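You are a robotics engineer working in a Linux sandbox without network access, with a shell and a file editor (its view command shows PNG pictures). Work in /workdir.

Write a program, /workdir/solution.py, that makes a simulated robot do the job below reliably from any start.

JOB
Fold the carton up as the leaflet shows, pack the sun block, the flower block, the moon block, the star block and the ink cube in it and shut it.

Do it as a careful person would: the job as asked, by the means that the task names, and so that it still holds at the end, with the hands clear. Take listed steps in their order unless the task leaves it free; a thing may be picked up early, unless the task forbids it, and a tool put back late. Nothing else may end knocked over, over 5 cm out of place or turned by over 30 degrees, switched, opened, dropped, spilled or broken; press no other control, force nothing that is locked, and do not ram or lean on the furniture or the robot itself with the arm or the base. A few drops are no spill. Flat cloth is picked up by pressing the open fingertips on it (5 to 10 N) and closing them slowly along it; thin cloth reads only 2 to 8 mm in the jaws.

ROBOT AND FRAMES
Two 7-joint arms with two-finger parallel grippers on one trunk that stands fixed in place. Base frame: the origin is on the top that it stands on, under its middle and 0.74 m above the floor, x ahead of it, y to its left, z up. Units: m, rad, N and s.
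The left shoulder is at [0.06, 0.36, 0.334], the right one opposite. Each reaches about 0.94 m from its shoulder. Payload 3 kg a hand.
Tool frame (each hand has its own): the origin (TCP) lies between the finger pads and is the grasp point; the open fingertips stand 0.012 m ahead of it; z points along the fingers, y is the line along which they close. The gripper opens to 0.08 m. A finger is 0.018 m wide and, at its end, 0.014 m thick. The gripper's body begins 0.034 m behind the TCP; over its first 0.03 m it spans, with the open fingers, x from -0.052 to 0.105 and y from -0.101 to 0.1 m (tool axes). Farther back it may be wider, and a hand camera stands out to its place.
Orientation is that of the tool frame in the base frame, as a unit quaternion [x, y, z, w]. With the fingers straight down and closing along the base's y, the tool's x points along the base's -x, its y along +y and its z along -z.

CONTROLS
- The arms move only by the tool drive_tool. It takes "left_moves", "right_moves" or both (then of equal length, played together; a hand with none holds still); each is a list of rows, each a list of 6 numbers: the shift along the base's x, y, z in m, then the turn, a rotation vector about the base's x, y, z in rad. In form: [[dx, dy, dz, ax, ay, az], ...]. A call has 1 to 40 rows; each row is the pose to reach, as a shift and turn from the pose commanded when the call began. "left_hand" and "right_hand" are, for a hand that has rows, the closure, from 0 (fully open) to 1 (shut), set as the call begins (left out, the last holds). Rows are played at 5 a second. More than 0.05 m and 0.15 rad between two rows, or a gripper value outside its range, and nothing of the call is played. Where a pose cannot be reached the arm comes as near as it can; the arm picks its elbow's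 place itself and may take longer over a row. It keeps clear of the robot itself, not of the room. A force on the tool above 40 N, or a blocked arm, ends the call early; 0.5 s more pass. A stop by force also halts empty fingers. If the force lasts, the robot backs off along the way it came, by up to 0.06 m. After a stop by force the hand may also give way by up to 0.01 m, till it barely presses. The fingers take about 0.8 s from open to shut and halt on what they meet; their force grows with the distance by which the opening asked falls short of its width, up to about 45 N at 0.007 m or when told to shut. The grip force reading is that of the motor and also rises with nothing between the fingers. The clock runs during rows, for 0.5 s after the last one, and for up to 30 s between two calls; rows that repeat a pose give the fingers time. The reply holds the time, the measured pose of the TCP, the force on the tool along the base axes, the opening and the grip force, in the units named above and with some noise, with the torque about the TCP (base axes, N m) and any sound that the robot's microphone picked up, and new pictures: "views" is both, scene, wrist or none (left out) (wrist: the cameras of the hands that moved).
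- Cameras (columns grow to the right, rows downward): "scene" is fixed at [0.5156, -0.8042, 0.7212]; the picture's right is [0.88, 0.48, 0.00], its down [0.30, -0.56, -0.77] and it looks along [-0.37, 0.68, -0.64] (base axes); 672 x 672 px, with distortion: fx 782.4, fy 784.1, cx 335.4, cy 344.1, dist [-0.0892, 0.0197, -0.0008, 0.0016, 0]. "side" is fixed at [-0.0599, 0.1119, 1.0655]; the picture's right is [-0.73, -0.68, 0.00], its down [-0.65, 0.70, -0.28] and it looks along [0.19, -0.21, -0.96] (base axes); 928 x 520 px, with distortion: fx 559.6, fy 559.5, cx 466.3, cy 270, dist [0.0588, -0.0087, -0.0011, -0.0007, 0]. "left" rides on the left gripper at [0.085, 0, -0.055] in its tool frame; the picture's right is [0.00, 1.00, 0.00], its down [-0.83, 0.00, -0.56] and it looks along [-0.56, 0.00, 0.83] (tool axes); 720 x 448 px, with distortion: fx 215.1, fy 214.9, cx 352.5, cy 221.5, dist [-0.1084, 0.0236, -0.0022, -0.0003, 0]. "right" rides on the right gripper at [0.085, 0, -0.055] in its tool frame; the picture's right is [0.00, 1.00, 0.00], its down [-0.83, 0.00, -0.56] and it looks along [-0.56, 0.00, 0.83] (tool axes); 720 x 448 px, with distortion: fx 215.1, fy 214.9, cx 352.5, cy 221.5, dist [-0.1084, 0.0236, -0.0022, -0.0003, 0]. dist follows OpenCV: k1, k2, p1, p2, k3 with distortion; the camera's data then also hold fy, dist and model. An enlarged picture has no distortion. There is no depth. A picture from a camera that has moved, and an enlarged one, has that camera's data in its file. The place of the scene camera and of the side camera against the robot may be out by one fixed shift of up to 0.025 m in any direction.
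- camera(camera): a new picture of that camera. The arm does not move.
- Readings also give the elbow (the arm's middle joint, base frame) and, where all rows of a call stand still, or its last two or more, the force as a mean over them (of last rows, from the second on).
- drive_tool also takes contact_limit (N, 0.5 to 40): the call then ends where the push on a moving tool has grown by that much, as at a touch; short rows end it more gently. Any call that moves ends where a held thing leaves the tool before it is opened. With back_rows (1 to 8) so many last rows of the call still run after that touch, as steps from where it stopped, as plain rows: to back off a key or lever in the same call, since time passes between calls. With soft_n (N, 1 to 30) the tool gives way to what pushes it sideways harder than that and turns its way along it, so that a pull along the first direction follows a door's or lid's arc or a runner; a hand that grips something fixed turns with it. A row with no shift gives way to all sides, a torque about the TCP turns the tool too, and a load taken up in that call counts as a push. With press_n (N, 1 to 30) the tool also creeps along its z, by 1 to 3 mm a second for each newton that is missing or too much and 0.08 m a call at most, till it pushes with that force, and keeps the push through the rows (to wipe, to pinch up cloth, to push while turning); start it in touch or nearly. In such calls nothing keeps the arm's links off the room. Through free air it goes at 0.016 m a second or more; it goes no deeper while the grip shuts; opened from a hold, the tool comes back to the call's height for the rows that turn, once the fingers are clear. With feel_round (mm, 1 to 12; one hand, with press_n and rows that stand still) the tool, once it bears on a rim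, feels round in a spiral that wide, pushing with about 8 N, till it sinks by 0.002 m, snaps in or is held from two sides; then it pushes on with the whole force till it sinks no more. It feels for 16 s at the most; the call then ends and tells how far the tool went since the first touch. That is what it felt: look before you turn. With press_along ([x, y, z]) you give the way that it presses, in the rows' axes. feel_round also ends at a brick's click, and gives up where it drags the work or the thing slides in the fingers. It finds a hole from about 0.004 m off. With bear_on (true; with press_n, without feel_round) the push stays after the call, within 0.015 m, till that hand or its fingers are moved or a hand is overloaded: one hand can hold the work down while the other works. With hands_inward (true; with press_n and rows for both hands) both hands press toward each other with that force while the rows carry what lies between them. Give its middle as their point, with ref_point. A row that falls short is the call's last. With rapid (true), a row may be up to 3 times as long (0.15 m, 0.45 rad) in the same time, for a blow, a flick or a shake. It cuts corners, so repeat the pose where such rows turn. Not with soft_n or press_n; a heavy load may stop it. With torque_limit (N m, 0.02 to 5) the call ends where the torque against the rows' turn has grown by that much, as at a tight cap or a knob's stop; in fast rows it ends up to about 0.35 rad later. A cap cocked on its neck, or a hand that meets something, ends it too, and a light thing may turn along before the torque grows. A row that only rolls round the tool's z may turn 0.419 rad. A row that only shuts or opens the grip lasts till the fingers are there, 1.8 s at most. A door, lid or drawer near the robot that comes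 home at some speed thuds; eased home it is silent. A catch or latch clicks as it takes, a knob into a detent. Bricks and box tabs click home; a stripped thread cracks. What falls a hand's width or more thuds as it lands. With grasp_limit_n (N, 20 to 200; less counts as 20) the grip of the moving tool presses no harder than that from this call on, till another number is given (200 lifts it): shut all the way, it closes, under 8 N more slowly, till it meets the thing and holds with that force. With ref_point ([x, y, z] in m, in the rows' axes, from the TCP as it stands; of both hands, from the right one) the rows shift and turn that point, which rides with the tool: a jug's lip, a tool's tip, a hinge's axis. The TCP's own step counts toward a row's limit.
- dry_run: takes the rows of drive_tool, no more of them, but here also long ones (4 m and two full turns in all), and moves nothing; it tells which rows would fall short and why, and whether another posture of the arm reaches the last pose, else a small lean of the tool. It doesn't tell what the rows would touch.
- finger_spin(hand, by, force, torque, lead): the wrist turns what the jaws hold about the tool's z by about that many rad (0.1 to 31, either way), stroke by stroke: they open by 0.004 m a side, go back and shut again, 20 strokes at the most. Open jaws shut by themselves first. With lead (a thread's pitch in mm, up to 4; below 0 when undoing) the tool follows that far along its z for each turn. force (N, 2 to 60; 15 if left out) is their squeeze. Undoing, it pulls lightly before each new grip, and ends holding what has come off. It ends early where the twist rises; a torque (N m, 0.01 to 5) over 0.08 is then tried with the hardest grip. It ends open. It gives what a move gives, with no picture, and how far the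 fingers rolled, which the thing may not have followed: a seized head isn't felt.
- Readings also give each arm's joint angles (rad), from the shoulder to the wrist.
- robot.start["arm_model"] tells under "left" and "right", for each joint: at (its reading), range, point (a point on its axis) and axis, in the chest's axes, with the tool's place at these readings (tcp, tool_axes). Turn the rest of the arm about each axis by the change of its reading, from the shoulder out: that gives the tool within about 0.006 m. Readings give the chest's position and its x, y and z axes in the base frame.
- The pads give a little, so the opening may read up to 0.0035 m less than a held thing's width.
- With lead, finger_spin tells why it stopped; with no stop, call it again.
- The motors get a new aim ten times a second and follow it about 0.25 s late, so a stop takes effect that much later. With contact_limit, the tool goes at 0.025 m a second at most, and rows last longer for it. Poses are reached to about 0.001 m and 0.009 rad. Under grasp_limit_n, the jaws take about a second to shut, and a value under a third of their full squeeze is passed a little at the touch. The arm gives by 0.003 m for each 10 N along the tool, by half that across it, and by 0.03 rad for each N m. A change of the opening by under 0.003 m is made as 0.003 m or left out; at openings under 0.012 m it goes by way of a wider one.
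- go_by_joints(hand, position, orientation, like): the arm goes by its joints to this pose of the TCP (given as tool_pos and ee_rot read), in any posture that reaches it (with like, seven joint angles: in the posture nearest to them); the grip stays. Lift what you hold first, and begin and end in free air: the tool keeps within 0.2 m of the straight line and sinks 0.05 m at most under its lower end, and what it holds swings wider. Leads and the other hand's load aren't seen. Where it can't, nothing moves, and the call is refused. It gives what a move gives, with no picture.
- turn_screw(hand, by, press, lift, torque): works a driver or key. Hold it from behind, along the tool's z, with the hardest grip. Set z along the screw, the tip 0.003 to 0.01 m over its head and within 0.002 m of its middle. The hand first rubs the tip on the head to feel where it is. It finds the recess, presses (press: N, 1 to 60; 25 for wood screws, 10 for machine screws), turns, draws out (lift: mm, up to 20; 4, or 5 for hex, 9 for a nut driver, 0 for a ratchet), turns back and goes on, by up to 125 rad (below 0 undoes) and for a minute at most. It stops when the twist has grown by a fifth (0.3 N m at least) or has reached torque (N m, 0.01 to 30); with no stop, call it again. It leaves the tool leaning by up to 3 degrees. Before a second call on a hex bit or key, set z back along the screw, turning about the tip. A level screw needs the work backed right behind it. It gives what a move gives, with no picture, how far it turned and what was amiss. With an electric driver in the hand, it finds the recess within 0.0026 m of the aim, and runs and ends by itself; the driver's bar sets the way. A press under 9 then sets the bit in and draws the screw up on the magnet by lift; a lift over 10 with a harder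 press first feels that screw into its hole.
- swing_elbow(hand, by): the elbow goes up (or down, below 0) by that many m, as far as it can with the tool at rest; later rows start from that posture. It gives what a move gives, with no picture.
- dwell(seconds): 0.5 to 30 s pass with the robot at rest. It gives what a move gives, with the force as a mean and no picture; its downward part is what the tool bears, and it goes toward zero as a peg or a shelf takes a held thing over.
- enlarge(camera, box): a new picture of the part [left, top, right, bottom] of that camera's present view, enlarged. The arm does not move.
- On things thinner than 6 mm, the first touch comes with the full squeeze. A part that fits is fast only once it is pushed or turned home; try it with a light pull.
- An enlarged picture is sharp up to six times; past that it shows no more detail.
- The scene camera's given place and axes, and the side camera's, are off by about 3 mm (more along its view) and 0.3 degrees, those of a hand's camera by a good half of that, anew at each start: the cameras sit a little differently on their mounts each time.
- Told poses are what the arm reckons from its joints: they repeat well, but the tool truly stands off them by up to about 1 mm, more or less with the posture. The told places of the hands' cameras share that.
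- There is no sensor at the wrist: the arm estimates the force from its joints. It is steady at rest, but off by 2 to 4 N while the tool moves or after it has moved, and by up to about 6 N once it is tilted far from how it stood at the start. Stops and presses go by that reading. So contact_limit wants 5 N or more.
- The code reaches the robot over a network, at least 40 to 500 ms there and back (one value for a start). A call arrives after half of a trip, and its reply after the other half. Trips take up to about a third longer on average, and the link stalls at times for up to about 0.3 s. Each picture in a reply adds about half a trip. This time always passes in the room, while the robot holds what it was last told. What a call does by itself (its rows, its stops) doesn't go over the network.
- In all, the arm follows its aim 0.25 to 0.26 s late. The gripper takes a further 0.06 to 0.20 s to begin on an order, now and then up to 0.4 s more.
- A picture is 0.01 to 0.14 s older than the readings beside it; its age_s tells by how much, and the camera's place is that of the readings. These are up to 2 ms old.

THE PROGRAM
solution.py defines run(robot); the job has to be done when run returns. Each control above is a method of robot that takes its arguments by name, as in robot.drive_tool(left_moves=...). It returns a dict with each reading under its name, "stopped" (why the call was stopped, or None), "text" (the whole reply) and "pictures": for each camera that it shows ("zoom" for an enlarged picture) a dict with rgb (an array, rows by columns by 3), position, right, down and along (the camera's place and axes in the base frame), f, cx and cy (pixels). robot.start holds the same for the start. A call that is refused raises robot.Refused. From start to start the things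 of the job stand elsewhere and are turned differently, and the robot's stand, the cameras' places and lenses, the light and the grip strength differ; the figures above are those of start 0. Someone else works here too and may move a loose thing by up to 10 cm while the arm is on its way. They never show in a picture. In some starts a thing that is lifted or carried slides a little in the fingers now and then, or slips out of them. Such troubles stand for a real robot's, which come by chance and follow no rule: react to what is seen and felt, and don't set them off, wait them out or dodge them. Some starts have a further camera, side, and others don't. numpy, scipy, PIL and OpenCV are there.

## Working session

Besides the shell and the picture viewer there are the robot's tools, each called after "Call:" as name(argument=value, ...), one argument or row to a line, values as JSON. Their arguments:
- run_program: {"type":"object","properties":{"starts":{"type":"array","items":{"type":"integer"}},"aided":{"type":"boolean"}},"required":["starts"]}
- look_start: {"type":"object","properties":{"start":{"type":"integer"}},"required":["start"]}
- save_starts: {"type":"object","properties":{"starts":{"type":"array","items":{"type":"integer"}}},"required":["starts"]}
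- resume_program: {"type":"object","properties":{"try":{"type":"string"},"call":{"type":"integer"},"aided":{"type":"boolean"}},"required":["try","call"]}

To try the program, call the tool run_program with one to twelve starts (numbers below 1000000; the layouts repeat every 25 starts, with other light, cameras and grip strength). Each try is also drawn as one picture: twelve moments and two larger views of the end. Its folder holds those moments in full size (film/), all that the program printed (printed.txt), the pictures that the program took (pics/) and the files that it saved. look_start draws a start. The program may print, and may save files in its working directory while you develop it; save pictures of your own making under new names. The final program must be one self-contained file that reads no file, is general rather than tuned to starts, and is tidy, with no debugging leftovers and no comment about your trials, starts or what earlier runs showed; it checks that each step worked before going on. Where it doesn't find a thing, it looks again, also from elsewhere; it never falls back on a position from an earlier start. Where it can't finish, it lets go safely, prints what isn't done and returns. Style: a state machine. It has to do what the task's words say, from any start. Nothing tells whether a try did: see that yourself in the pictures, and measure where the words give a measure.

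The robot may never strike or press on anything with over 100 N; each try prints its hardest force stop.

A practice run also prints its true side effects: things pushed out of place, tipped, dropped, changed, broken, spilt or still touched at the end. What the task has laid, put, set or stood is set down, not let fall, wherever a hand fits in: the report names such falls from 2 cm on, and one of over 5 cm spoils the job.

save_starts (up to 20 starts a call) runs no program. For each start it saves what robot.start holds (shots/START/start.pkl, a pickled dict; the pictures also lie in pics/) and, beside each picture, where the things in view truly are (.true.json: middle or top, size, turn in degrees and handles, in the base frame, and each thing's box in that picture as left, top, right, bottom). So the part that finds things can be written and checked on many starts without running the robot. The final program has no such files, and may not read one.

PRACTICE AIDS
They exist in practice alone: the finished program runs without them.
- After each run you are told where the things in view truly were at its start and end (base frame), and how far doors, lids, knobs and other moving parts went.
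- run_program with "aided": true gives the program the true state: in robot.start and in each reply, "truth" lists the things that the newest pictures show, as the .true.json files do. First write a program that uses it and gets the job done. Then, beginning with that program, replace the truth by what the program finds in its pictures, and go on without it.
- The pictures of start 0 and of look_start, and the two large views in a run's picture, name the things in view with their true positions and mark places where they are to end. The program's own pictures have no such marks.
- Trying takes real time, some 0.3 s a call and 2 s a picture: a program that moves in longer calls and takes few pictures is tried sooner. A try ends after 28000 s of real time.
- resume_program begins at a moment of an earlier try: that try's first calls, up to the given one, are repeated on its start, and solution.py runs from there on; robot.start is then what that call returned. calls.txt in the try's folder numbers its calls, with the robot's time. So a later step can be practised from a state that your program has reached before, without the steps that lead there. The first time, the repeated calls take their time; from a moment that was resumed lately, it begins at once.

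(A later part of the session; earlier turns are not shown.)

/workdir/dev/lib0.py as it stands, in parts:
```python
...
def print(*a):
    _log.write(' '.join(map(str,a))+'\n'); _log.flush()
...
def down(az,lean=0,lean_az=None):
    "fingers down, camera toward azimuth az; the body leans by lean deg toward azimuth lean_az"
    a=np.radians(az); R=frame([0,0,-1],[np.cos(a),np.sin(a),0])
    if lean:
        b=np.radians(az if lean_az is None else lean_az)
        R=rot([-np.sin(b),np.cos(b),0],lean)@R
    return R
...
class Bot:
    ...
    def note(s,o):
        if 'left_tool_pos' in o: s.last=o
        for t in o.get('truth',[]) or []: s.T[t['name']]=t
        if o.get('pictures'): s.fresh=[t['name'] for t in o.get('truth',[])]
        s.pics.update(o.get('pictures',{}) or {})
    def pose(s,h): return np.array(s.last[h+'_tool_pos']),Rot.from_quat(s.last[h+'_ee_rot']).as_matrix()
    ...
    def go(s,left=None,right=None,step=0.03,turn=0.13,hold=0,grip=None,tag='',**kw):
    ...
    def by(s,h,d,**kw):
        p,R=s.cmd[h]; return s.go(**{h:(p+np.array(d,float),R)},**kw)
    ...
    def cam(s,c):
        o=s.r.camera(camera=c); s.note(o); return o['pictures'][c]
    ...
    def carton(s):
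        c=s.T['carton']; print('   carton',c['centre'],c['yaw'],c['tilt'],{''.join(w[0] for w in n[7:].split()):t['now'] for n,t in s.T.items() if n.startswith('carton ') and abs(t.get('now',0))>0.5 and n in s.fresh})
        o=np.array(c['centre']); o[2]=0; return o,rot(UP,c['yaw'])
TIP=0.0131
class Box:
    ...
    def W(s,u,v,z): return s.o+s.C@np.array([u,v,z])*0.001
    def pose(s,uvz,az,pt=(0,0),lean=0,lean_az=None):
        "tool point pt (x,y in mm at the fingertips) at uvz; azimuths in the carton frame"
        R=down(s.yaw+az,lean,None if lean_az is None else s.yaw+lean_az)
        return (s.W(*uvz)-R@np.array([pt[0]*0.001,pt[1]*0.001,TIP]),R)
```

View /workdir/v/leaf.png

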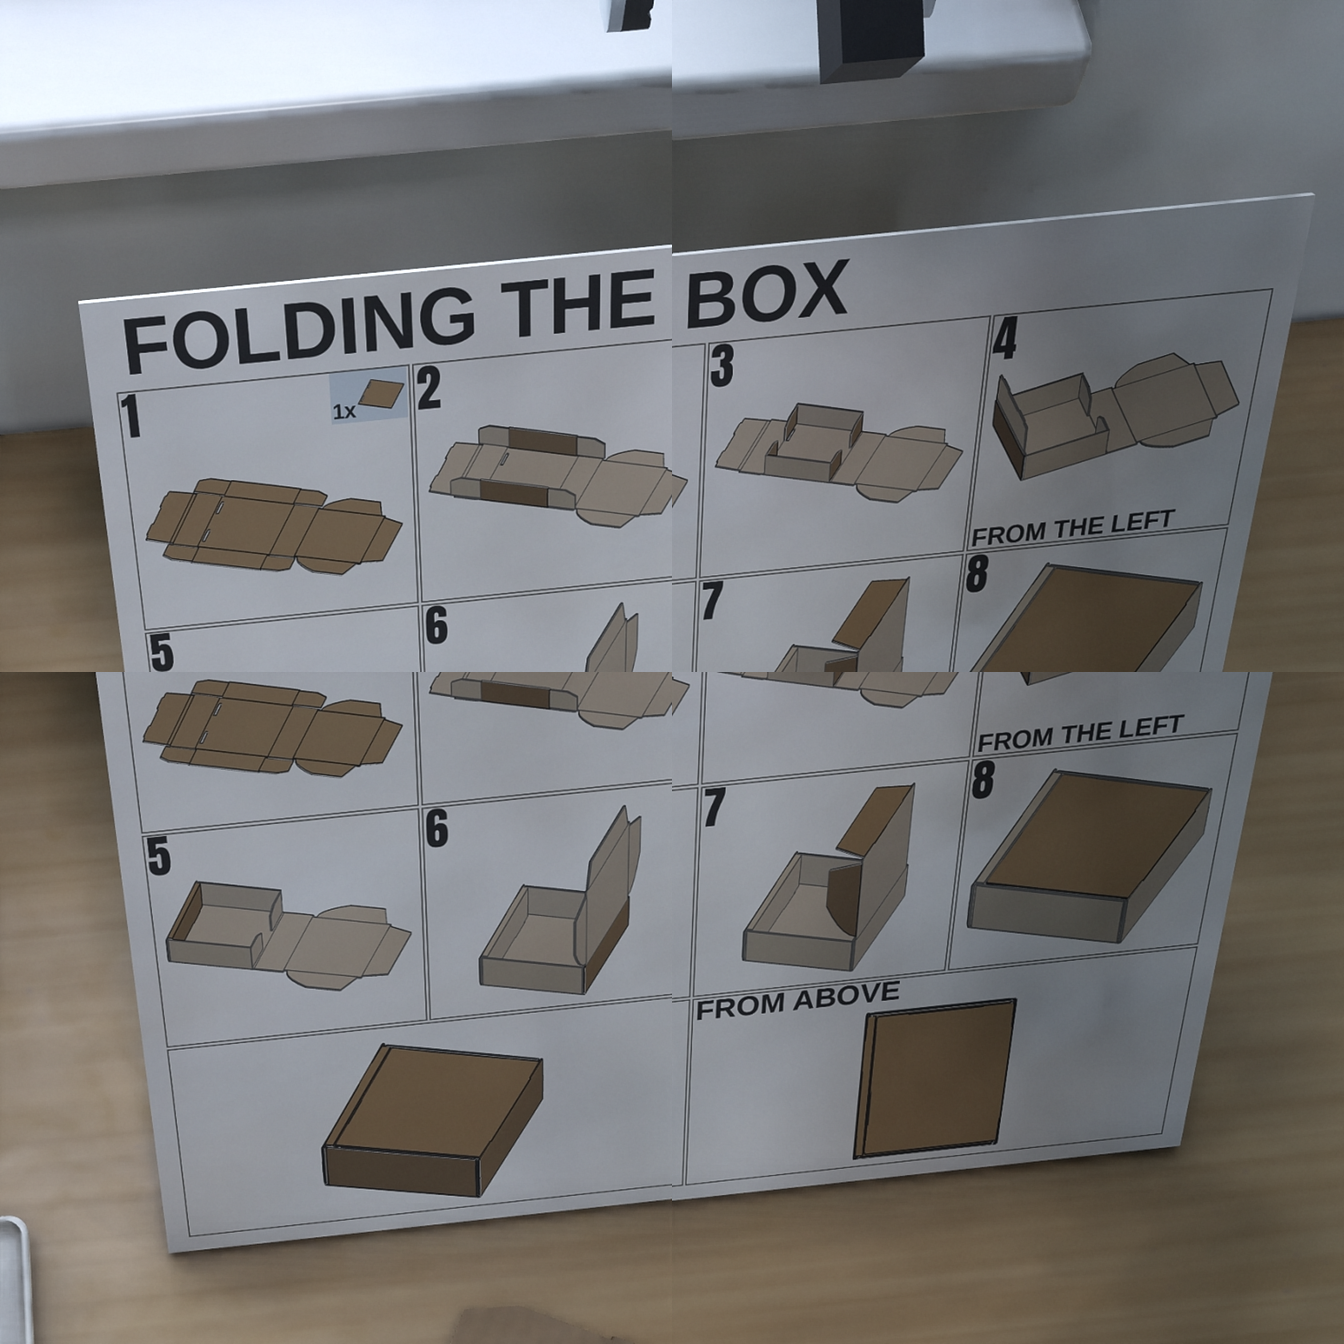

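View /workdir/v/rect.png

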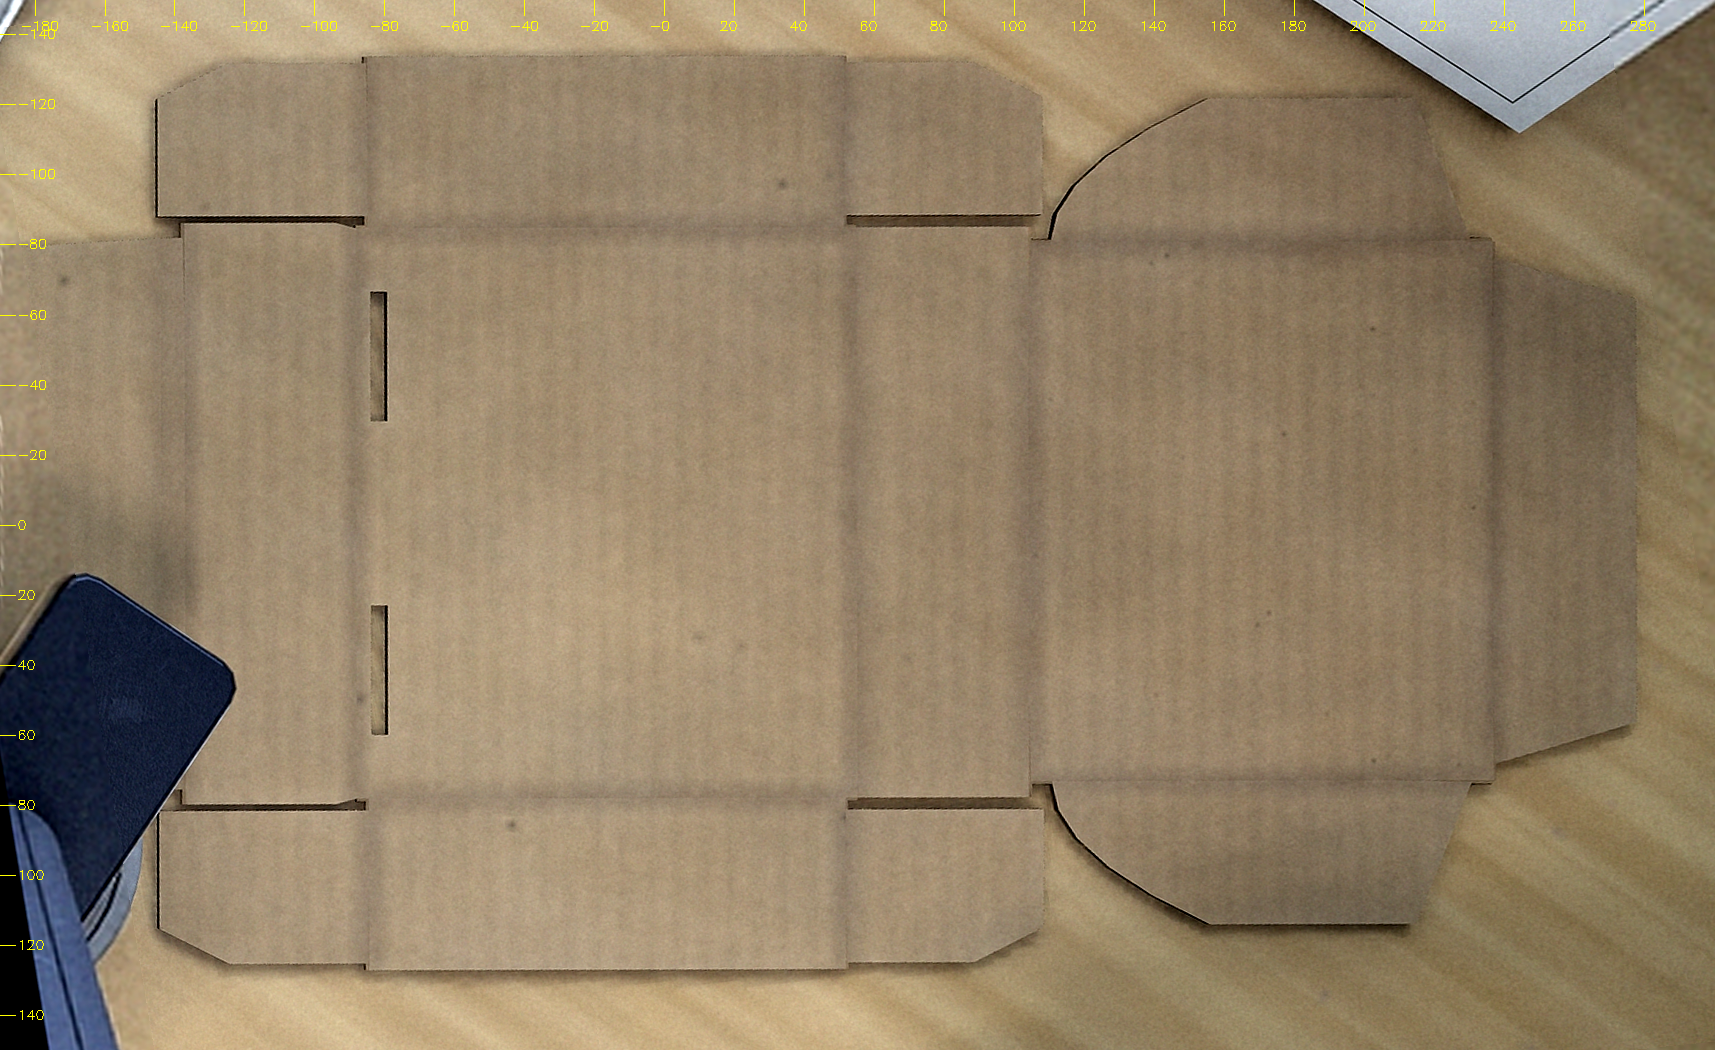

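```bash
cd /workdir; cat runs/029_start20/log.txt | cut -c1-200 | tail -90; ls runs/029_start20 runs/029_start20/film; cat mont.py; cat dev/kin.py
```

```text
[] #1 t=7.0 
   l p=109 -150 113 e=-0.1 0.1 -0.1 F=0 -0 -1 op=48
   r p=390 -75 313 e=-0.0 -0.6 -0.3 F=-1 -0 1 op=48
[] #2 t=9.8 
   l p=109 -150 19 e=0.1 -0.0 -0.1 F=-1 1 0 op=48
   r p=390 -75 19 e=-0.1 -0.4 -0.4 F=-0 -1 0 op=48
[touch] #3 t=11.4 
   l p=109 -150 13 e=-0.0 -0.5 2.0 F=-1 1 6 op=48
   r p=390 -75 13 e=0.2 -0.4 1.6 F=-1 -2 3 op=48
[edge] #4 t=13.9 
   l p=114 -148 19 e=-2.8 -0.8 -0.4 F=-7 -2 -2 op=48
   r p=384 -77 20 e=2.6 0.1 1.1 F=7 3 0 op=48
[carried] #5 t=16.4 
   l p=100 -156 19 e=-3.4 -0.5 -1.0 F=-7 0 -1 op=48
   r p=379 -155 20 e=2.1 -0.4 0.3 F=7 1 1 op=48
[] #6 t=17.8 
   l p=101 -155 26 e=-2.6 0.0 -0.1 F=-6 0 -2 op=48
   r p=379 -155 26 e=2.6 -0.4 0.2 F=6 1 -0 op=48
[sq 124] #7 t=19.1 
   l p=100 -155 26 e=-6.9 0.1 -0.5 F=-15 0 -2 op=48
   r p=379 -155 28 e=5.9 -0.2 1.5 F=15 -1 0 op=48
shrunk 0.40000000000009095
[sq 122] #8 t=20.1 
   l p=101 -155 25 e=-8.5 0.4 -1.4 F=-17 0 -2 op=48
   r p=378 -155 28 e=7.4 0.3 1.5 F=18 -1 0 op=48
shrunk 1.300000000000125
[sq 120] #9 t=21.1 
   l p=102 -155 26 e=-9.3 0.0 -1.0 F=-20 1 -2 op=48
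   r p=377 -155 29 e=7.9 0.4 2.8 F=21 -2 2 op=48
shrunk 4.000000000000057
   carton [0.24, -0.135, 0.002] 180.0 0 {'ls': 18.6, 'rs': 13.9}
[30] #11 t=23.2 
   l p=106 -155 37 e=-6.3 -0.1 0.9 F=-16 0 1 op=48
   r p=373 -154 38 e=5.5 0.5 2.8 F=15 -3 3 op=48
   carton [0.24, -0.135, 0.002] 180.0 0 {'ls': 29.6, 'rs': 27.2}
[42] #13 t=25.1 
   l p=111 -155 45 e=-6.3 -0.4 1.8 F=-15 2 5 op=48
   r p=368 -154 46 e=5.1 0.5 3.3 F=12 -0 6 op=48
   carton [0.24, -0.135, 0.002] 180.0 0 {'ls': 40.9, 'rs': 38.3}
[rel] #15 t=28.5 
   l p=96 -155 17 e=0.0 -0.1 0.1 F=-1 -0 1 op=48
   r p=384 -155 17 e=0.1 -0.2 0.3 F=1 -0 0 op=48
   carton [0.241, -0.135, 0.002] 180.0 0 {'ls': 17.7, 'rs': 16.2}
[seat] #17 t=30.1 
   l p=102 -155 19 e=-1.1 0.2 -0.3 F=-3 0 -0 op=48
   r p=378 -155 19 e=1.3 -0.2 0.6 F=2 -1 0 op=48
   carton [0.241, -0.135, 0.002] 180.0 0 {'ls': 18.9, 'rs': 16.6}
[45] #19 t=32.8 
   r p=366 -155 38 e=1.9 0.1 1.0 F=6 0 0 op=48
   carton [0.239, -0.135, 0.002] 180.0 0 {'ls': 43.9, 'rs': 17.3}
[90] #21 t=35.6 
   r p=332 -155 52 e=0.8 -0.4 0.5 F=4 -1 -0 op=48
=== live from here
   carton [0.24, -0.135, 0.003] 180.0 1 {'ls': 90.3, 'rs': 17.9}
[135] #23 t=37.6 
   r p=309 -155 40 e=0.6 -0.4 0.8 F=3 -0 4 op=48
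   carton [0.241, -0.135, 0.002] 180.0 0 {'ls': 133.5, 'rs': 17.1}
[off [10]] #26 t=50.4 
   r p=346 -156 52 e=0.0 -1.0 -0.2 F=1 -0 1 op=48
   carton [0.242, -0.135, 0.002] 180.0 0 {'ls': 79.4, 'rs': 16.6}
[135] #28 t=52.9 
   r p=309 -155 40 e=0.4 0.1 0.7 F=4 -1 2 op=48
   carton [0.241, -0.135, 0.002] -180.0 0 {'ls': 134.3, 'rs': 16.6}
[off [20]] #31 t=76.0 
   r p=345 -156 51 e=-0.4 -0.6 -0.3 F=-1 0 2 op=48
   carton [0.242, -0.135, 0.002] 180.0 0 {'ls': 79.7, 'rs': 16.4}
[135] #33 t=78.4 
   r p=309 -155 40 e=0.4 -0.2 0.5 F=3 1 4 op=48
   carton [0.241, -0.134, 0.002] -180.0 0 {'ls': 134.5, 'rs': 16.5}
[off [30]] #36 t=111.3 
   r p=345 -156 52 e=-0.1 -0.9 0.0 F=0 -1 0 op=48
   carton [0.242, -0.135, 0.002] 180.0 0 {'ls': 80.0, 'rs': 16.3}
[low stop] #38 t=114.4 
   r p=333 -155 21 e=0.1 0.0 0.3 F=3 -0 1 op=48
   carton [0.241, -0.135, 0.002] 180.0 0 {'ls': 92.3, 'rs': 16.2}
[90] #40 t=116.5 
   l p=111 -155 32 e=-38.5 0.1 -19.4 F=-6 0 0 op=48 q=1.7 0.5 -0.2 2.3 0.3 0.4 1.2
    ['left hand out of reach, approached as far as the arm can: row 6 (row 6: the arm would meet the other arm; short by 0.004 m and 0.0 rad)']
runs/029_start20:
calls.txt
film
film.png
log.txt
pics
printed.txt
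solution.py
tape.pkl

runs/029_start20/film:
00_0s.png
01_7s.png
02_14s.png
03_19s.png
04_25s.png
05_30s.png
06_48s.png
07_74s.png
08_109s.png
09_116s.png
10_117s.png
11_117s.png
import sys,cv2,numpy as np,glob,os
def mont(files,out='v/m.png',cols=3,w=660):
    ims=[]
    for f in files:
        im=cv2.imread(f); im=cv2.resize(im,(w,int(im.shape[0]*w/im.shape[1])),interpolation=cv2.INTER_AREA)
        im=(255*(im/255.)**0.75).astype('u1')
        cv2.putText(im,os.path.basename(f)[:-4],(5,20),0,0.6,(0,255,255),2); ims.append(im)
    rows=[]
    for i in range(0,len(ims),cols):
        r=ims[i:i+cols]; H=max(x.shape[0] for x in r); R=np.zeros((H,w*cols,3),'u1')
        for j,x in enumerate(r): R[:x.shape[0],j*w:(j+1)*w]=x
        rows.append(R)
    cv2.imwrite(out,np.vstack(rows))
if __name__=='__main__':
    run=sys.argv[1]
    d=sorted(glob.glob('runs/*'),key=os.path.getmtime)[-1] if run=='last' else glob.glob(f'runs/{run}*')[0]
    cols=int(sys.argv[2]); w=int(sys.argv[3]); fs=[]
    for p in sys.argv[4:]: fs+=sorted(glob.glob(f'{d}/pics/*{p}*.png')+glob.glob(f'{d}/*{p}*.png'))
    print(d,len(fs)); mont(fs,cols=cols,w=w)
import numpy as np, cv2
from scipy.spatial.transform import Rotation as Rot
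np.set_printoptions(precision=3,suppress=True,linewidth=200)
def unit(v):
    v=np.asarray(v,float); return v/np.linalg.norm(v)
def rot(axis,deg): return Rot.from_rotvec(unit(axis)*np.radians(deg)).as_matrix()
def frame(z,x):
    z=unit(z); x=unit(np.asarray(x,float)-z*(z@x)); return np.c_[x,np.cross(z,x),z]
UP=np.array([0,0,1.])
def down(az,lean=0,lean_az=None):
    a=np.radians(az); R=frame([0,0,-1],[np.cos(a),np.sin(a),0])
    if lean:
        b=np.radians(az if lean_az is None else lean_az); R=rot([-np.sin(b),np.cos(b),0],lean)@R
    return R
DH=[(0,0.333,0),(0,0,-90),(0,0.316,90),(0.0825,0,90),(-0.0825,0.384,-90),(0,0,90),(0.088,0,90)]
LO=np.array([-2.862,-1.728,-2.862,-3.037,-2.862,0.0175,-2.862]); HI=np.array([2.862,1.728,2.862,-0.105,2.862,3.717,2.862])
BASE={'left':np.array([0.06,0.36,0.001]),'right':np.array([0.06,-0.36,0.001])}
def toq(h,j):
    s=-1 if h=='left' else 1
    return np.array([s*j[0],j[1],s*j[2],-j[3],J5*s*j[4],np.pi-j[5],s*j[6]+np.pi/4])
def toj(h,q):
    s=-1 if h=='left' else 1
    return np.array([s*q[0],q[1],s*q[2],-q[3],J5*s*q[4],np.pi-q[5],s*(q[6]-np.pi/4)])
J5=1
_F=[]
for a,d,al in DH:
    c,s=np.cos(np.radians(al)),np.sin(np.radians(al))
    _F.append(np.array([[1,0,0,a],[0,c,-s,-s*d],[0,s,c,c*d],[0,0,0,1.]]))
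_T=np.eye(4); _T[:3,:3]=rot(UP,135); _T[2,3]=0.207
def fk(h,q):
    T=np.eye(4); T[:3,3]=BASE[h]; out=[T]
    for i in range(7):
        c,s=np.cos(q[i]),np.sin(q[i])
        T=T@_F[i]@np.array([[c,-s,0,0],[s,c,0,0],[0,0,1,0],[0,0,0,1.]]); out.append(T)
    out.append(T@_T); return out
def rv(R):
    v=np.array([R[2,1]-R[1,2],R[0,2]-R[2,0],R[1,0]-R[0,1]])/2; s=np.linalg.norm(v); c=(np.trace(R)-1)/2
    return v*np.arctan2(s,c)/s if s>1e-9 else v
def jac(F):
    z=np.array([T[:3,2] for T in F[1:8]]); p=np.array([T[:3,3] for T in F[1:8]])
    return np.r_[np.cross(z,F[8][:3,3]-p).T,z.T]
def ik(h,p,R,q,it=60,lim=True):
    q=q.copy()
    for k in range(it):
        F=fk(h,q); e=np.r_[p-F[8][:3,3],rv(R@F[8][:3,:3].T)]
        if np.linalg.norm(e)<1e-5: return q,True
        J=jac(F); d=J.T@np.linalg.solve(J@J.T+1e-4*np.eye(6),e)
        q=q+d*min(1,0.4/np.abs(d).max())
        if lim: q=np.clip(q,LO,HI)
    return q,np.linalg.norm(e)<1e-3
def cap(a,b,r,r2=None):
    a,b=np.array(a,float),np.array(b,float); n=max(1,int(np.ceil(np.linalg.norm(b-a)/(0.6*r)))); r2=r if r2 is None else r2
    return [[*(a+(b-a)*k/n),r+(r2-r)*k/n] for k in range(n+1)]
def box(x,y,z,r):
    g=[np.linspace(a+r,b-r,max(1,int(np.ceil((b-a-2*r)/r))+1)) if b-a>2*r else [(a+b)/2] for a,b in (x,y,z)]
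    return [[i,j,k,r*1.1] for i in g[0] for j in g[1] for k in g[2]]
SPH=[cap((0,0,0.03),(0,0,0.1),0.072,0.062)+cap((-0.1,0.04,0.03),(-0.1,-0.04,0.03),0.055)+cap((-0.05,0.03,0.04),(-0.05,-0.03,0.04),0.055),
 cap((0,0,-0.17),(0,-0.02,-0.09),0.057)+cap((0,-0.02,-0.09),(0,-0.075,0),0.057)+cap((0,-0.075,0),(0,-0.03,0),0.057),
 cap((0,0,0.03),(0,0,0.075),0.057)+cap((0,0,0.075),(0,-0.09,0.02),0.057)+cap((0,-0.09,0.02),(0,-0.17,0),0.057),
 cap((0,0,-0.11),(0.02,0.01,-0.06),0.057)+cap((0.02,0.01,-0.06),(0.0825,0.056,0),0.057),
 cap((0,0,0.057),(-0.06,0.06,0.015),0.057)+cap((-0.06,0.06,0.015),(-0.0825,0.11,0),0.057)+cap((0,0,0.057),(0,0,0.02),0.057),
 cap((0,0,-0.25),(0,0.01,-0.2),0.057)+cap((0,0.03,-0.18),(0,0.085,-0.09),0.045,0.035)+cap((0,0.085,-0.09),(0,0.08,0),0.035,0.05)+cap((0,0.08,0),(0,0.05,0),0.048),
 cap((0,0,0.008),(0.088,0.01,0),0.05,0.046)+cap((0.088,0.038,0),(0.088,-0.03,0),0.046),
 cap((0,0,0.06),(0,0,0.1),0.045)+cap((0.02,0.02,0.08),(0.045,0.045,0.085),0.026),
 box((-0.022,0.022),(-0.102,0.102),(-0.1,-0.034),0.02)+cap((0,-0.07,-0.1),(0,0.07,-0.1),0.028)+box((-0.054,-0.022),(-0.02,0.02),(-0.09,-0.04),0.015)+[[0.085,0,-0.055,0.022]]+cap((0.085,0,-0.06),(0.03,0,-0.11),0.008)]
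SPH=[np.array(s) for s in SPH]
def fingers(w): return np.array(sum([cap((0,s*(w/2+0.007),0.004),(0,s*(w/2+0.015),-0.034),0.009,0.012) for s in (1,-1)],[]))
def spheres(h,q,w=0.0):
    F=fk(h,q); out=[]
    for i,(T,S) in enumerate(zip(F+[F[8]],SPH+[fingers(w)])): out.append(np.c_[S[:,:3]@T[:3,:3].T+T[:3,3],S[:,3],np.full(len(S),i)])
    return np.vstack(out)
MAST=np.array(cap((0,0,0.01),(0,0,0.05),0.048)+cap((-0.09,0.012,0.093),(0.06,0.012,0.093),0.017)+cap((-0.09,-0.012,0.093),(0.06,-0.012,0.093),0.017)+cap((-0.003,0,0.1),(-0.175,0,0.9),0.018))
def dist(A,B):
    D=np.linalg.norm(A[:,None,:3]-B[None,:,:3],axis=2)-A[:,None,3]-B[None,:,3]
    i,j=np.unravel_index(D.argmin(),D.shape); return D[i,j],i,j
def project(c,P):
    d=np.asarray(P)-np.array(c['position']); z=d@np.array(c['along']); x=d@np.array(c['right'])/z; y=d@np.array(c['down'])/z
    if 'dist' in c:
        k1,k2,p1,p2,k3=c['dist']; r2=x*x+y*y; g=1+k1*r2+k2*r2**2+k3*r2**3
        x,y=x*g+2*p1*x*y+p2*(r2+2*x*x), y*g+p1*(r2+2*y*y)+2*p2*x*y
    return c['cx']+c['f']*x, c['cy']+c.get('fy',c['f'])*y, z

def family(h,p,R,n=14,seed=0):
    "postures along the self-motion that reach the pose (elbow-up ones)"
    az=np.arctan2(*(p-BASE[h])[1::-1]); out=[]
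    for q3 in np.linspace(-1.5,1.5,7):
      for q7 in (-2,0.8,2.6):
        q,ok=ik(h,p,R,np.array([az-q3*0.7,0.3,q3,-2.4,0,2.6,q7]),it=40)
        if not ok or any(np.abs(q-x).max()<0.25 for x in out): continue
        out.append(q)
        for sg in (1,-1):
            x=q.copy(); prev=None
            for k in range(60):
                N=np.linalg.svd(jac(fk(h,x)))[2][-1]
                N=N*sg if prev is None else N*np.sign(N@prev); prev=N
                x,ok=ik(h,p,R,x+0.2*N,it=8,lim=False)
                if not ok or (x<LO).any() or (x>HI).any() or any(np.abs(x-y).max()<0.06 for y in out): break
                out.append(x)
    return out
def leaflet(S,foot=0.31,y0=-0.5,y1=0.1):
    "clearance to a board that leans back 30 deg from x=foot"
    d=(foot-S[:,0])*0.866+S[:,2]*0.5; s=(S[:,0]-foot)*0.5+S[:,2]*0.866
    ds=np.maximum(s-0.306,0); dy=np.maximum(np.maximum(y0-S[:,1],S[:,1]-y1),0)
    out=np.sqrt(np.maximum(d,0)**2+ds**2+dy**2); out=np.where((d<0)&(ds==0)&(dy==0),d,np.where(d<0,np.hypot(ds,dy),out))
    return (out-S[:,3]).min()
def solo(h,q,w=0,foot=0.31):
    S=spheres(h,q,w); L=S[:,4]; o='left' if h=='right' else 'right'
    m=S[L>=2]
    c=dict(mast=dist(m,MAST)[0],own=min(dist(S[L>=6],S[L<=2])[0],dist(S[L==5],S[L<=1])[0]),wrist=dist(S[L>=8],S[L==5])[0]+0.02,leaf=leaflet(m,foot),table=(S[(L>=3)&(L<9),2]-S[(L>=3)&(L<9),3]).min()+0.01,
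           lim=min((q-LO).min(),(HI-q).min())*0.2,obase=dist(m,np.array([[*BASE[o][:2],z,0.075] for z in (0.03,0.1,0.17,0.25,0.33)]))[0])
    return S,c
def best(h,p,R,w=0,foot=0.31,top=12):
    r=[(min(c.values()),q,S,c) for q in family(h,p,R) for S,c in [solo(h,q,w,foot)]]
    r.sort(key=lambda x:-x[0]); return r[:top]
def fmt(c): return ' '.join(f'{k}={v*1000:.0f}' for k,v in c.items() if v<0.04)
def pair(L,Rr,foot=0.31,show=True):
    A=best('left',*L,foot=foot,top=25); B=best('right',*Rr,foot=foot,top=25); res=None
    for a in A:
        for b in B:
            if res and min(a[0],b[0],0.05)<res[0]-0.002: continue
            d,i,j=dist(a[2],b[2]); sc=min(a[0],b[0],d,0.05)+0.05*min(d,0.05)+0.01*(a[0]+b[0])
            if not res or sc>res[0]: res=(sc,d,int(a[2][i,4]),int(b[2][j,4]),a,b)
    if show:
        if res: print(f'  score {res[0]*1000:.0f} arms={res[1]*1000:.0f}(L{res[2]},R{res[3]}) L[{fmt(res[4][3])}] R[{fmt(res[5][3])}]',np.round(toj('left',res[4][1]),2).tolist(),np.round(toj('right',res[5][1]),2).tolist())
        else: print('  none',len(A),len(B))
    return res
```

```bash
cd /workdir; cat > dev/s1.py <<'E'
HAND={1:'left',-1:'right'}
class X: pass
def rep(x,cam='right'): x.b.note(x.r.enlarge(camera=cam,box=[60,40,660,413])); x.b.carton()
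def sides(x):
    b=x.b; robot=x.r; dz=x.dz={1:0,-1:0}
    x.B=Box(0.2443,-0.093,-165)
    def P(s,u,z,lean=0,v=20): return x.B.pose((s*u,v,z+dz[s]),0,(-s*9.5,0),lean,0 if s>0 else 180)
    b.go(left=[P(1,136,100)],right=[(np.array([0.5,-0.05,0.38]),down(200)),P(-1,136,300)],grip={'left':0.4,'right':0.4})
    def both(seq,**kw): return b.go(left=[P(1,*a) for a in seq],right=[P(-1,*a) for a in seq],hold=1,**kw)
    both([(136,6)])
    both([(136,-2)],step=0.002,tag='touch')
    for s,h in HAND.items(): dz[s]=(b.pose(h)[0][2]-TIP)*1000
    both([(136,0.3,-3),(132,0.3,-3),(130,0,-3),(128,-0.3,-3),(128,6,-3)],step=0.003,tag='edge')
    x.B=Box(0.24,-0.135,180)
    both([(128,6,-3)],step=0.01,turn=0.05,tag='carried')
    def gap(): return (b.pose('right')[0][0]-b.pose('left')[0][0])*1000
    both([(128,13,-3)],step=0.003); g0=gap()
    for u in (124,122,120,118,116.5):
        both([(u,13,-3)],step=0.002,tag=f'sq {u}'); print('shrunk',g0-gap())
        if g0-gap()>2.5: break
    def dig(t,pre,lean=-3):
        t=np.radians(t); r=48.5-pre; return (81.8+r*np.cos(t)+0.7*np.sin(t),1.5+r*np.sin(t)-0.7*np.cos(t),lean)
    both([dig(20,7),dig(25,6.5),dig(30,6),dig(35,6),dig(42,6)],step=0.003,tag='42')
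    both([dig(35,5),dig(28,3),dig(22,0),dig(20,-5),(134,4,0),(127.5,6,0)],step=0.005,tag='seat')
    def arc(t,pre,lean=0):
        t=np.radians(t); return (81.8+48.5*np.cos(t)+1.5*np.sin(t)-pre, min(39,48.5*np.sin(t)-10),lean)
    def over(t,r=38):
        a=np.radians(t); k=(t-90)/60
        return (81.8+r*np.cos(a)+1.5*np.sin(a),1.5+r*np.sin(a)-1.5*np.cos(a),15*min(1,k*1.2))
    def one(s,seq,**kw): return b.go(**{HAND[s]:[P(s,*a) for a in seq]},hold=1,**kw)
    for s in (-1,1):
        one(s,[arc(25,3),arc(30,4),arc(38,4),arc(45,3)]+[arc(t,2) for t in (55,65,75,90)],step=0.005,tag='90')
        one(s,[over(t) for t in (105,115,125,133,141)],step=0.007,tag='over'); rep(x)
        robot.dwell(seconds=10)
        one(s,[over(t) for t in (125,115,105,95)]+[(96,39,0)],step=0.01,tag='off')
        if s<0: one(s,[(96,5,20),(84.5,5,20)],step=0.007,tag='low stop')
        rep(x)
    b.go(left=P(1,100,80),right=P(-1,100,80,10),tag='up'); rep(x)
FING=np.array([[sx*w,sy*t,TIP-h] for sx in (1,-1) for sy in (1,-1) for h,w,t in ((0.0005,0.009,0.013),(0.006,0.009,0.015),(0.012,0.0095,0.016),(0.018,0.0095,0.0175),(0.025,0.01,0.019))])
def ear_pose(x,s,e,phi,az,lean=0,r=40,z=30,off=0):
    B=x.B; a=np.radians(phi); d=np.array([-s*np.sin(a),e*np.cos(a),0]); n=np.array([s*np.cos(a),e*np.sin(a),0])
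    R=down(B.yaw+az,lean,B.yaw+(0 if s>0 else 180))
    Q=FING@R.T@B.C*1000; Q[:,2]+=z-Q[:,2].min(); zt=z-(FING@R.T*1000)[:,2].min()
    k=Q[Q[:,2]<50]; w=np.exp(-(k@n)/1.5); c=(k*w[:,None]).sum(0)/w.sum()
    p=np.array([s*82,e*68,0])+(r-c@d)*d+(1.5+off-(k@n).min())*n
    return B.W(p[0],p[1],zt),R
def hold_wall(x,s,v,az,z=32):
    b=x.b; h=HAND[s]
    b.go(**{h:[x.B.pose((s*84,v,80),az)]},grip={h:0.55})
    b.go(**{h:[x.B.pose((s*84,v,z),az)]},step=0.015)
    b.go(**{h:[x.B.pose((s*82,v,z),az)]},grip={h:1},hold=4)
    b.go(**{h:[x.B.pose((s*82,v,z-2),az)]},hold=1,tag='held')
def free_wall(x,s):
    b=x.b; h=HAND[s]
    b.by(h,[0,0,0.002],grip={h:0.6},hold=3); b.by(h,[0,0,0.05])
def ear(x,s,e,azs,leans,top=150):
    b=x.b; h=HAND[s]
    def E(phi,**k): return ear_pose(x,s,e,phi,np.interp(phi,[0,45,90,145],azs),np.interp(phi,[0,45,90,145],leans),**k)
    b.go(**{h:[E(0,off=14,z=80)]},grip={h:1})
    b.go(**{h:[E(0,off=14)]},step=0.015)
    b.go(**{h:[E(p) for p in range(0,91,15)]},step=0.01,hold=1,tag='ear 90'); rep(x,h)
    b.go(**{h:[E(p) for p in np.linspace(100,top,6)]},step=0.01,hold=1,tag='ear top'); rep(x,h)
    x.r.dwell(seconds=10)
    b.go(**{h:[E(p) for p in np.linspace(top-10,80,6)]+[E(70,off=4),E(70,off=4,z=80)]},step=0.012,hold=1,tag='ear off'); rep(x,h)
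E
cat > dev/e16.py <<'E'
def run(robot):
    x=X(); x.r=robot; b=x.b=Bot(robot)
    sides(x)
    b.go(left=x.B.pose((130,-60,100),90))
    hold_wall(x,-1,45,90)
    ear(x,1,-1,[180,180,270,270],[0,0,0,0])
    b.go(left=x.B.pose((130,-30,100),-90))
    free_wall(x,-1); hold_wall(x,-1,-45,90)
    ear(x,1,1,[270]*4,[0,10,22,25])
    b.cam('scene')
E
cat > mk <<'E'
#!/bin/bash
# mk exp [run call]
cd /workdir
if [ -n "$2" ]; then R="('$(ls -d /workdir/runs/$2*)/tape.pkl',$3)"; else R=None; fi
(cat dev/lib0.py dev/s[0-9].py dev/$1.py; echo "_RESUME=$R"; cat dev/replay.py) > solution.py
python3 -m py_compile solution.py && echo ok $R
E
./mk e16
```

```text
ok None
```

Call:
run_program(
  starts=[20],
  aided=true,
)

```text
start 20: the program ran to its end; ended at 71 s after 27 calls; force stops 1, the hardest at 40 N; side effects: none; picture: runs/030_start20/film.png
truly, at the start (base frame, m): carton middle [0.244, -0.093, 0.002], turned -165.0 degrees; sun block middle [0.041, 0.163, 0.014], turned -95.0 degrees; carton inside top [0.245, -0.095, 0.003], turned -165.0 degrees; flower block middle [0.102, 0.158, 0.014], turned -95.0 degrees; moon block middle [0.223, 0.149, 0.014], turned -95.0 degrees; star block middle [0.284, 0.144, 0.014], turned -95.0 degrees; ink cube middle [0.162, 0.153, 0.014], turned -95.0 degrees; box folding leaflet middle [0.515, -0.046, 0.133], turned -88.0 degrees; yellow t-shirt middle [0.481, 0.35, 0.036], its own corners (two of the hem, then the upper outer ends) [[0.402, 0.345, 0.005], [0.474, 0.353, 0.005], [0.53, 0.251, 0.005], [0.426, 0.426, 0.005]], the middle of its top edge [0.565, 0.327, 0.009], 20% lying open; blue basket middle [0.478, 0.34, 0.04], turned -90.0 degrees; carton left side middle [0.347, -0.066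, 0.002], turned to -0.0 degrees (shut 90.0, open 0.0); carton left front ear middle [0.322, 0.028, 0.002], turned to -0.0 degrees (shut 90.0, open 0.0); carton left back ear middle [0.371, -0.159, 0.002], turned to 0.0 degrees (shut 90.0, open 0.0); order tray middle [0.162, 0.153, 0.005], turned -5.0 degrees
truly, at the end (base frame, m): carton middle [0.248, -0.135, 0.002], turned 180.0 degrees; sun block middle [0.041, 0.163, 0.014], turned -95.0 degrees; carton inside top [0.248, -0.137, 0.003], turned 180.0 degrees; flower block middle [0.102, 0.158, 0.014], turned -95.0 degrees; moon block middle [0.223, 0.149, 0.014], turned -95.0 degrees; star block middle [0.284, 0.144, 0.014], turned -95.0 degrees; ink cube middle [0.162, 0.153, 0.014], turned -95.0 degrees; carton left side middle [0.333, -0.135, 0.026], turned to 81.3 degrees (shut 90.0, open 0.0); carton left back ear middle [0.334, -0.231, 0.026], turned to -1.0 degrees (shut 90.0, open 0.0); carton right side middle [0.143, -0.135, 0.008], turned to 16.0 degrees (shut 90.0, open 0.0); carton right front ear middle [0.143, -0.038, 0.008], turned to -0.0 degrees (shut 90.0, open 0.0); carton left front ear middle [0.334, -0.038, 0.026], turned to -1.0 degrees (shut 90.0, open 0.0); carton back wall middle [0.248, -0.231, 0.002], turned to -0.0 degrees (shut 90.0, open 0.0); carton right back ear middle [0.143, -0.231, 0.008], turned to 0.0 degrees (shut 90.0, open 0.0); carton front wall middle [0.248, -0.039, 0.002], turned to -0.0 degrees (shut 90.0, open 0.0); box folding leaflet middle [0.515, -0.046, 0.133], turned -88.0 degrees
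truly, parts that move: carton left side turns from 90 (shut) to 0 (open) degrees: -0 at the start, -0 to 137.4 on the way, 81.3 at the end; carton left front ear turns from 90 (shut) to 0 (open) degrees: -0 at the start, -3.9 to -0 on the way, -1 at the end; carton left back ear turns from 90 (shut) to 0 (open) degrees: 0 at the start, -4 to 0 on the way, -1 at the end; carton right side turns from 90 (shut) to 0 (open) degrees: -0 at the start, -0 to 37.8 on the way, 16 at the end; carton right back ear turns from 90 (shut) to 0 (open) degrees: 0 at the start, 0 to 0 on the way, 0 at the end; carton right front ear turns from 90 (shut) to 0 (open) degrees: -0 at the start, -0 to -0 on the way, -0 at the end; carton back wall turns from 90 (shut) to 0 (open) degrees: -0 at the start, -0.8 to 0.2 on the way, -0 at the end; carton right lid wing turns from 90 (shut) to 0 (open) degrees: 0 at the start, 0 to 0.1 on the way, 0.1 at the end
```

```bash
cd /workdir; ./lg | tail -n +28
```

```text
shrunk 3.1999999999999886
[42] #9 t=22.6 
   l p=111 -155 45 e=-6.1 -0.3 1.6 F=-15 3 5 op=48
   r p=368 -155 46 e=5.0 0.4 3.8 F=14 -2 6 op=48
[seat] #10 t=26.2 
   l p=102 -155 19 e=-1.5 -0.1 -0.4 F=-3 2 0 op=48
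   r p=378 -155 19 e=0.9 0.0 0.6 F=4 -2 0 op=48
[90] #11 t=30.2 
   r p=332 -155 52 e=1.1 -0.3 0.6 F=4 -1 0 op=48
[over] #12 t=32.1 
   r p=308 -155 38 e=1.7 0.4 1.8 F=5 -1 5 op=48
   carton [0.24, -0.135, 0.002] 180.0 0 {'ls': 136.5, 'lfe': -1.8, 'lbe': -1.9, 'rs': 17.1}
[off] #15 t=45.1 
   r p=345 -156 52 e=-0.1 -0.5 0.3 F=0 -0 1 op=48
[low stop] #16 t=47.2 STOP stopped in row 8 (right hand): the force on the tool passed its limit at 40 N (the readings are from after the
   r p=348 -155 15 e=10.2 -0.3 1.2 F=1 1 2 op=48
   carton [0.242, -0.135, 0.002] 180.0 0 {'ls': 81.4, 'lfe': -1.0, 'lbe': -1.0, 'rs': 16.1}
[90] #18 t=51.4 
   l p=149 -155 52 e=-0.3 0.0 -0.1 F=-0 -1 -2 op=48
[over] #19 t=53.2 
   l p=174 -155 37 e=-0.6 -0.1 0.0 F=-2 -1 0 op=48
   carton [0.25, -0.135, 0.002] 180.0 0 {'ls': 81.3, 'lfe': -1.0, 'lbe': -1.0, 'rs': 16.0}
[off] #22 t=66.3 
   l p=134 -156 52 e=-0.2 -0.9 0.4 F=0 1 -0 op=48
   carton [0.25, -0.135, 0.002] 180.0 0 {'ls': 81.3, 'lfe': -1.0, 'lbe': -1.0, 'rs': 16.0}
[up] #24 t=67.7 
   l p=130 -155 93 e=0.0 0.4 0.0 F=0 -1 -1 op=48
   r p=352 -155 90 e=0.4 0.3 -0.4 F=1 0 1 op=48
   carton [0.248, -0.135, 0.002] 180.0 0 {'ls': 81.3, 'lfe': -1.0, 'lbe': -1.0, 'rs': 16.0}
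[] #26 t=70.4 
   l p=117 -105 106 e=7.2 -30.1 -7.4 F=-0 -1 0 op=48 q=2.3 0.3 -0.8 2.5 0.5 0.5 2.1
    ["left hand out of reach, approached as far as the arm can: row 9 (row 9: the arm would meet the robot's body; short by 0.006 m and 0.105 rad)"]
```

```bash
cd /workdir; sed -i 's/(96,5,20),(84.5,5,20)/(96,20,10),(96,9,18),(84.8,9,18)/' dev/s1.py
cat > dev/e16.py <<'E'
def run(robot):
    x=X(); x.r=robot; b=x.b=Bot(robot)
    sides(x)
    b.go(left=[x.B.pose((110,-60,100),-45),x.B.pose((110,-100,100),-130)])
    hold_wall(x,-1,45,90)
    ear(x,1,-1,[180,180,270,270],[0,0,0,0])
    b.go(left=x.B.pose((110,-30,100),-90))
    free_wall(x,-1); hold_wall(x,-1,-45,90)
    ear(x,1,1,[270]*4,[0,10,22,25])
    b.cam('scene')
E
./mk e16 030 15
```

```text
ok ('/workdir/runs/030_start20/tape.pkl',15)
```

Call:
resume_program(
  try="030_start20",
  call=15,
  aided=true,
)

```text
start 20: the program ran to its end; ended at 80 s after 15 calls; force stops 0; side effects: gift box left side is still touched; picture: runs/031_start20/film.png
truly, at the start (base frame, m): carton middle [0.244, -0.093, 0.002], turned -165.0 degrees; sun block middle [0.041, 0.163, 0.014], turned -95.0 degrees; carton inside top [0.245, -0.095, 0.003], turned -165.0 degrees; flower block middle [0.102, 0.158, 0.014], turned -95.0 degrees; moon block middle [0.223, 0.149, 0.014], turned -95.0 degrees; star block middle [0.284, 0.144, 0.014], turned -95.0 degrees; ink cube middle [0.162, 0.153, 0.014], turned -95.0 degrees; box folding leaflet middle [0.515, -0.046, 0.133], turned -88.0 degrees; yellow t-shirt middle [0.481, 0.35, 0.036], its own corners (two of the hem, then the upper outer ends) [[0.402, 0.345, 0.005], [0.474, 0.353, 0.005], [0.53, 0.251, 0.005], [0.426, 0.426, 0.005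]], the middle of its top edge [0.565, 0.327, 0.009], 20% lying open; blue basket middle [0.478, 0.34, 0.04], turned -90.0 degrees; carton left side middle [0.347, -0.066, 0.002], turned to -0.0 degrees (shut 90.0, open 0.0); carton left front ear middle [0.322, 0.028, 0.002], turned to -0.0 degrees (shut 90.0, open 0.0); carton left back ear middle [0.371, -0.159, 0.002], turned to 0.0 degrees (shut 90.0, open 0.0); order tray middle [0.162, 0.153, 0.005], turned -5.0 degrees
truly, at the end (base frame, m): carton middle [0.239, -0.134, 0.002], turned -180.0 degrees; carton inside top [0.239, -0.136, 0.003], turned -180.0 degrees; flower block middle [0.102, 0.158, 0.014], turned -95.0 degrees; moon block middle [0.223, 0.149, 0.014], turned -95.0 degrees; star block middle [0.284, 0.144, 0.014], turned -95.0 degrees; ink cube middle [0.162, 0.153, 0.014], turned -95.0 degrees; carton left side middle [0.321, -0.134, 0.026], turned to 89.4 degrees (shut 90.0, open 0.0); carton left back ear middle [0.321, -0.23, 0.026], turned to -1.0 degrees (shut 90.0, open 0.0); carton right front ear middle [0.152, -0.037, 0.026], turned to -1.2 degrees (shut 90.0, open 0.0); carton back wall middle [0.239, -0.231, 0.002], turned to 0.1 degrees (shut 90.0, open 0.0); carton right side middle [0.153, -0.134, 0.026], turned to 79.9 degrees (shut 90.0, open 0.0); carton left front ear middle [0.321, -0.037, 0.026], turned to -1.0 degrees (shut 90.0, open 0.0); carton left lid wing middle [0.335, -0.324, 0.002], turned to 0.2 degrees (shut 90.0, open 0.0); carton front wall middle [0.239, -0.038, 0.002], turned to 0.1 degrees (shut 90.0, open 0.0); carton wall top middle [0.239, -0.01, 0.002], turned to -0.0 degrees (shut 90.0, open 0.0); carton inner wall middle [0.239, 0.017, 0.002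], turned to -0.0 degrees (shut 90.0, open 0.0)
truly, parts that move: carton left side turns from 90 (shut) to 0 (open) degrees: -0 at the start, -0 to 137.4 on the way, 89.4 at the end; carton left front ear turns from 90 (shut) to 0 (open) degrees: -0 at the start, -3.9 to -0 on the way, -1 at the end; carton left back ear turns from 90 (shut) to 0 (open) degrees: 0 at the start, -4 to 0 on the way, -1 at the end; carton right side turns from 90 (shut) to 0 (open) degrees: -0 at the start, -0 to 135.3 on the way, 79.9 at the end; carton right back ear turns from 90 (shut) to 0 (open) degrees: 0 at the start, -1.2 to 0 on the way, -1.2 at the end; carton right front ear turns from 90 (shut) to 0 (open) degrees: -0 at the start, -1.2 to -0 on the way, -1.2 at the end; carton back wall turns from 90 (shut) to 0 (open) degrees: -0 at the start, -0.8 to 0.2 on the way, 0.1 at the end; carton right lid wing turns from 90 (shut) to 0 (open) degrees: 0 at the start, 0 to 0.1 on the way, 0.1 at the end
solution.py:146: RuntimeWarning: invalid value encountered in divide
  k=Q[Q[:,2]<50]; w=np.exp(-(k@n)/1.5); c=(k*w[:,None]).sum(0)/w.sum()
```

```bash
cd /workdir; ./lg
```

```text
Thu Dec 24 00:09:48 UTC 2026
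/workdir/runs/031_start20
=== live from here
[off] #15 t=45.1 
   r p=345 -156 52 e=-0.1 -0.5 0.3 F=0 -0 1 op=48
[low stop] #16 t=47.4 
   r p=338 -155 18 e=0.4 -0.3 -0.1 F=3 1 2 op=48
   carton [0.241, -0.135, 0.002] 180.0 0 {'ls': 81.5, 'lfe': -1.0, 'lbe': -1.0, 'rs': 16.0}
[90] #18 t=51.6 
   l p=149 -156 52 e=-0.3 -0.5 -0.1 F=-3 -1 -0 op=48
[over] #19 t=53.5 
   l p=174 -156 38 e=0.1 -0.6 1.0 F=-3 -0 4 op=48
   carton [0.245, -0.135, 0.002] -180.0 0 {'ls': 101.4, 'lfe': -1.0, 'lbe': -1.0, 'rs': 135.0, 'rbe': -0.6, 'rfe': -0.6}
[off] #22 t=66.6 
   l p=134 -155 52 e=-0.1 0.3 0.2 F=0 0 0 op=48
   carton [0.241, -0.135, 0.002] -180.0 0 {'ls': 82.0, 'lfe': -1.0, 'lbe': -1.0, 'rs': 80.1, 'rbe': -1.2, 'rfe': -1.2}
[up] #24 t=68.0 
   l p=131 -154 93 e=0.7 0.5 -0.5 F=0 -0 0 op=48
   r p=352 -156 91 e=-0.1 -0.5 0.0 F=1 0 1 op=48
   carton [0.241, -0.135, 0.002] -180.0 0 {'ls': 81.5, 'lfe': -1.0, 'lbe': -1.0, 'rs': 80.1, 'rbe': -1.2, 'rfe': -1.2}
[] #26 t=72.6 
   l p=130 -35 113 e=0.5 0.1 -0.1 F=-0 -2 -1 op=48
[] #27 t=75.9 
   r p=324 -181 92 e=-0.4 -1.0 -0.6 F=-0 -0 1 op=36
[] #28 t=77.3 
   r p=324 -180 45 e=-0.2 -0.1 -0.2 F=1 -1 1 op=36
[] #29 t=78.9 
   r p=322 -180 45 e=-0.4 -0.1 0.1 F=-0 -0 4 op=2
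[held] #30 t=80.0 
   r p=322 -180 45 e=-0.4 -0.1 2.0 F=-0 -1 9 op=2
Traceback (most recent call last):
  File "solution.py", line 216, in run
    try: _inner(_Tape(robot))
         ~~~~~~^^^^^^^^^^^^^^
  File "solution.py", line 172, in run
    ear(x,1,-1,[180,180,270,270],[0,0,0,0])
    ~~~^^^^^^^^^^^^^^^^^^^^^^^^^^^^^^^^^^^^
  File "solution.py", line 161, in ear
    b.go(**{h:[E(0,off=14,z=80)]},grip={h:1})
               ~^^^^^^^^^^^^^^^
  File "solution.py", line 160, in E
    def E(phi,**k): return ear_pose(x,s,e,phi,np.interp(phi,[0,45,90,145],azs),np.interp(phi,[0,45,90,145],leans),**k)
                           ~~~~~~~~^^^^^^^^^^^^^^^^^^^^^^^^^^^^^^^^^^^^^^^^^^^^^^^^^^^^^^^^^^^^^^^^^^^^^^^^^^^^^^^^^^^
  File "solution.py", line 147, in ear_pose
    p=np.array([s*82,e*68,0])+(r-c@d)*d+(1.5+off-(k@n).min())*n
                                                 ~~~~~~~~~^^
ValueError: zero-size array to reduction operation minimum which has no identity
```

```bash
cd /workdir; python3 - <<'E'
s=open('dev/s1.py').read()
s=s.replace("r=40,z=30,off=0):","r=40,z=30,off=0,up=0):").replace("return B.W(p[0],p[1],zt),R","return B.W(p[0],p[1],zt+up),R").replace("off=14,z=80","off=14,up=45").replace("off=4,z=80","off=4,up=45")
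open('dev/s1.py','w').write(s)
E
./mk e16 031 30
```

```text
ok ('/workdir/runs/031_start20/tape.pkl',30)
```

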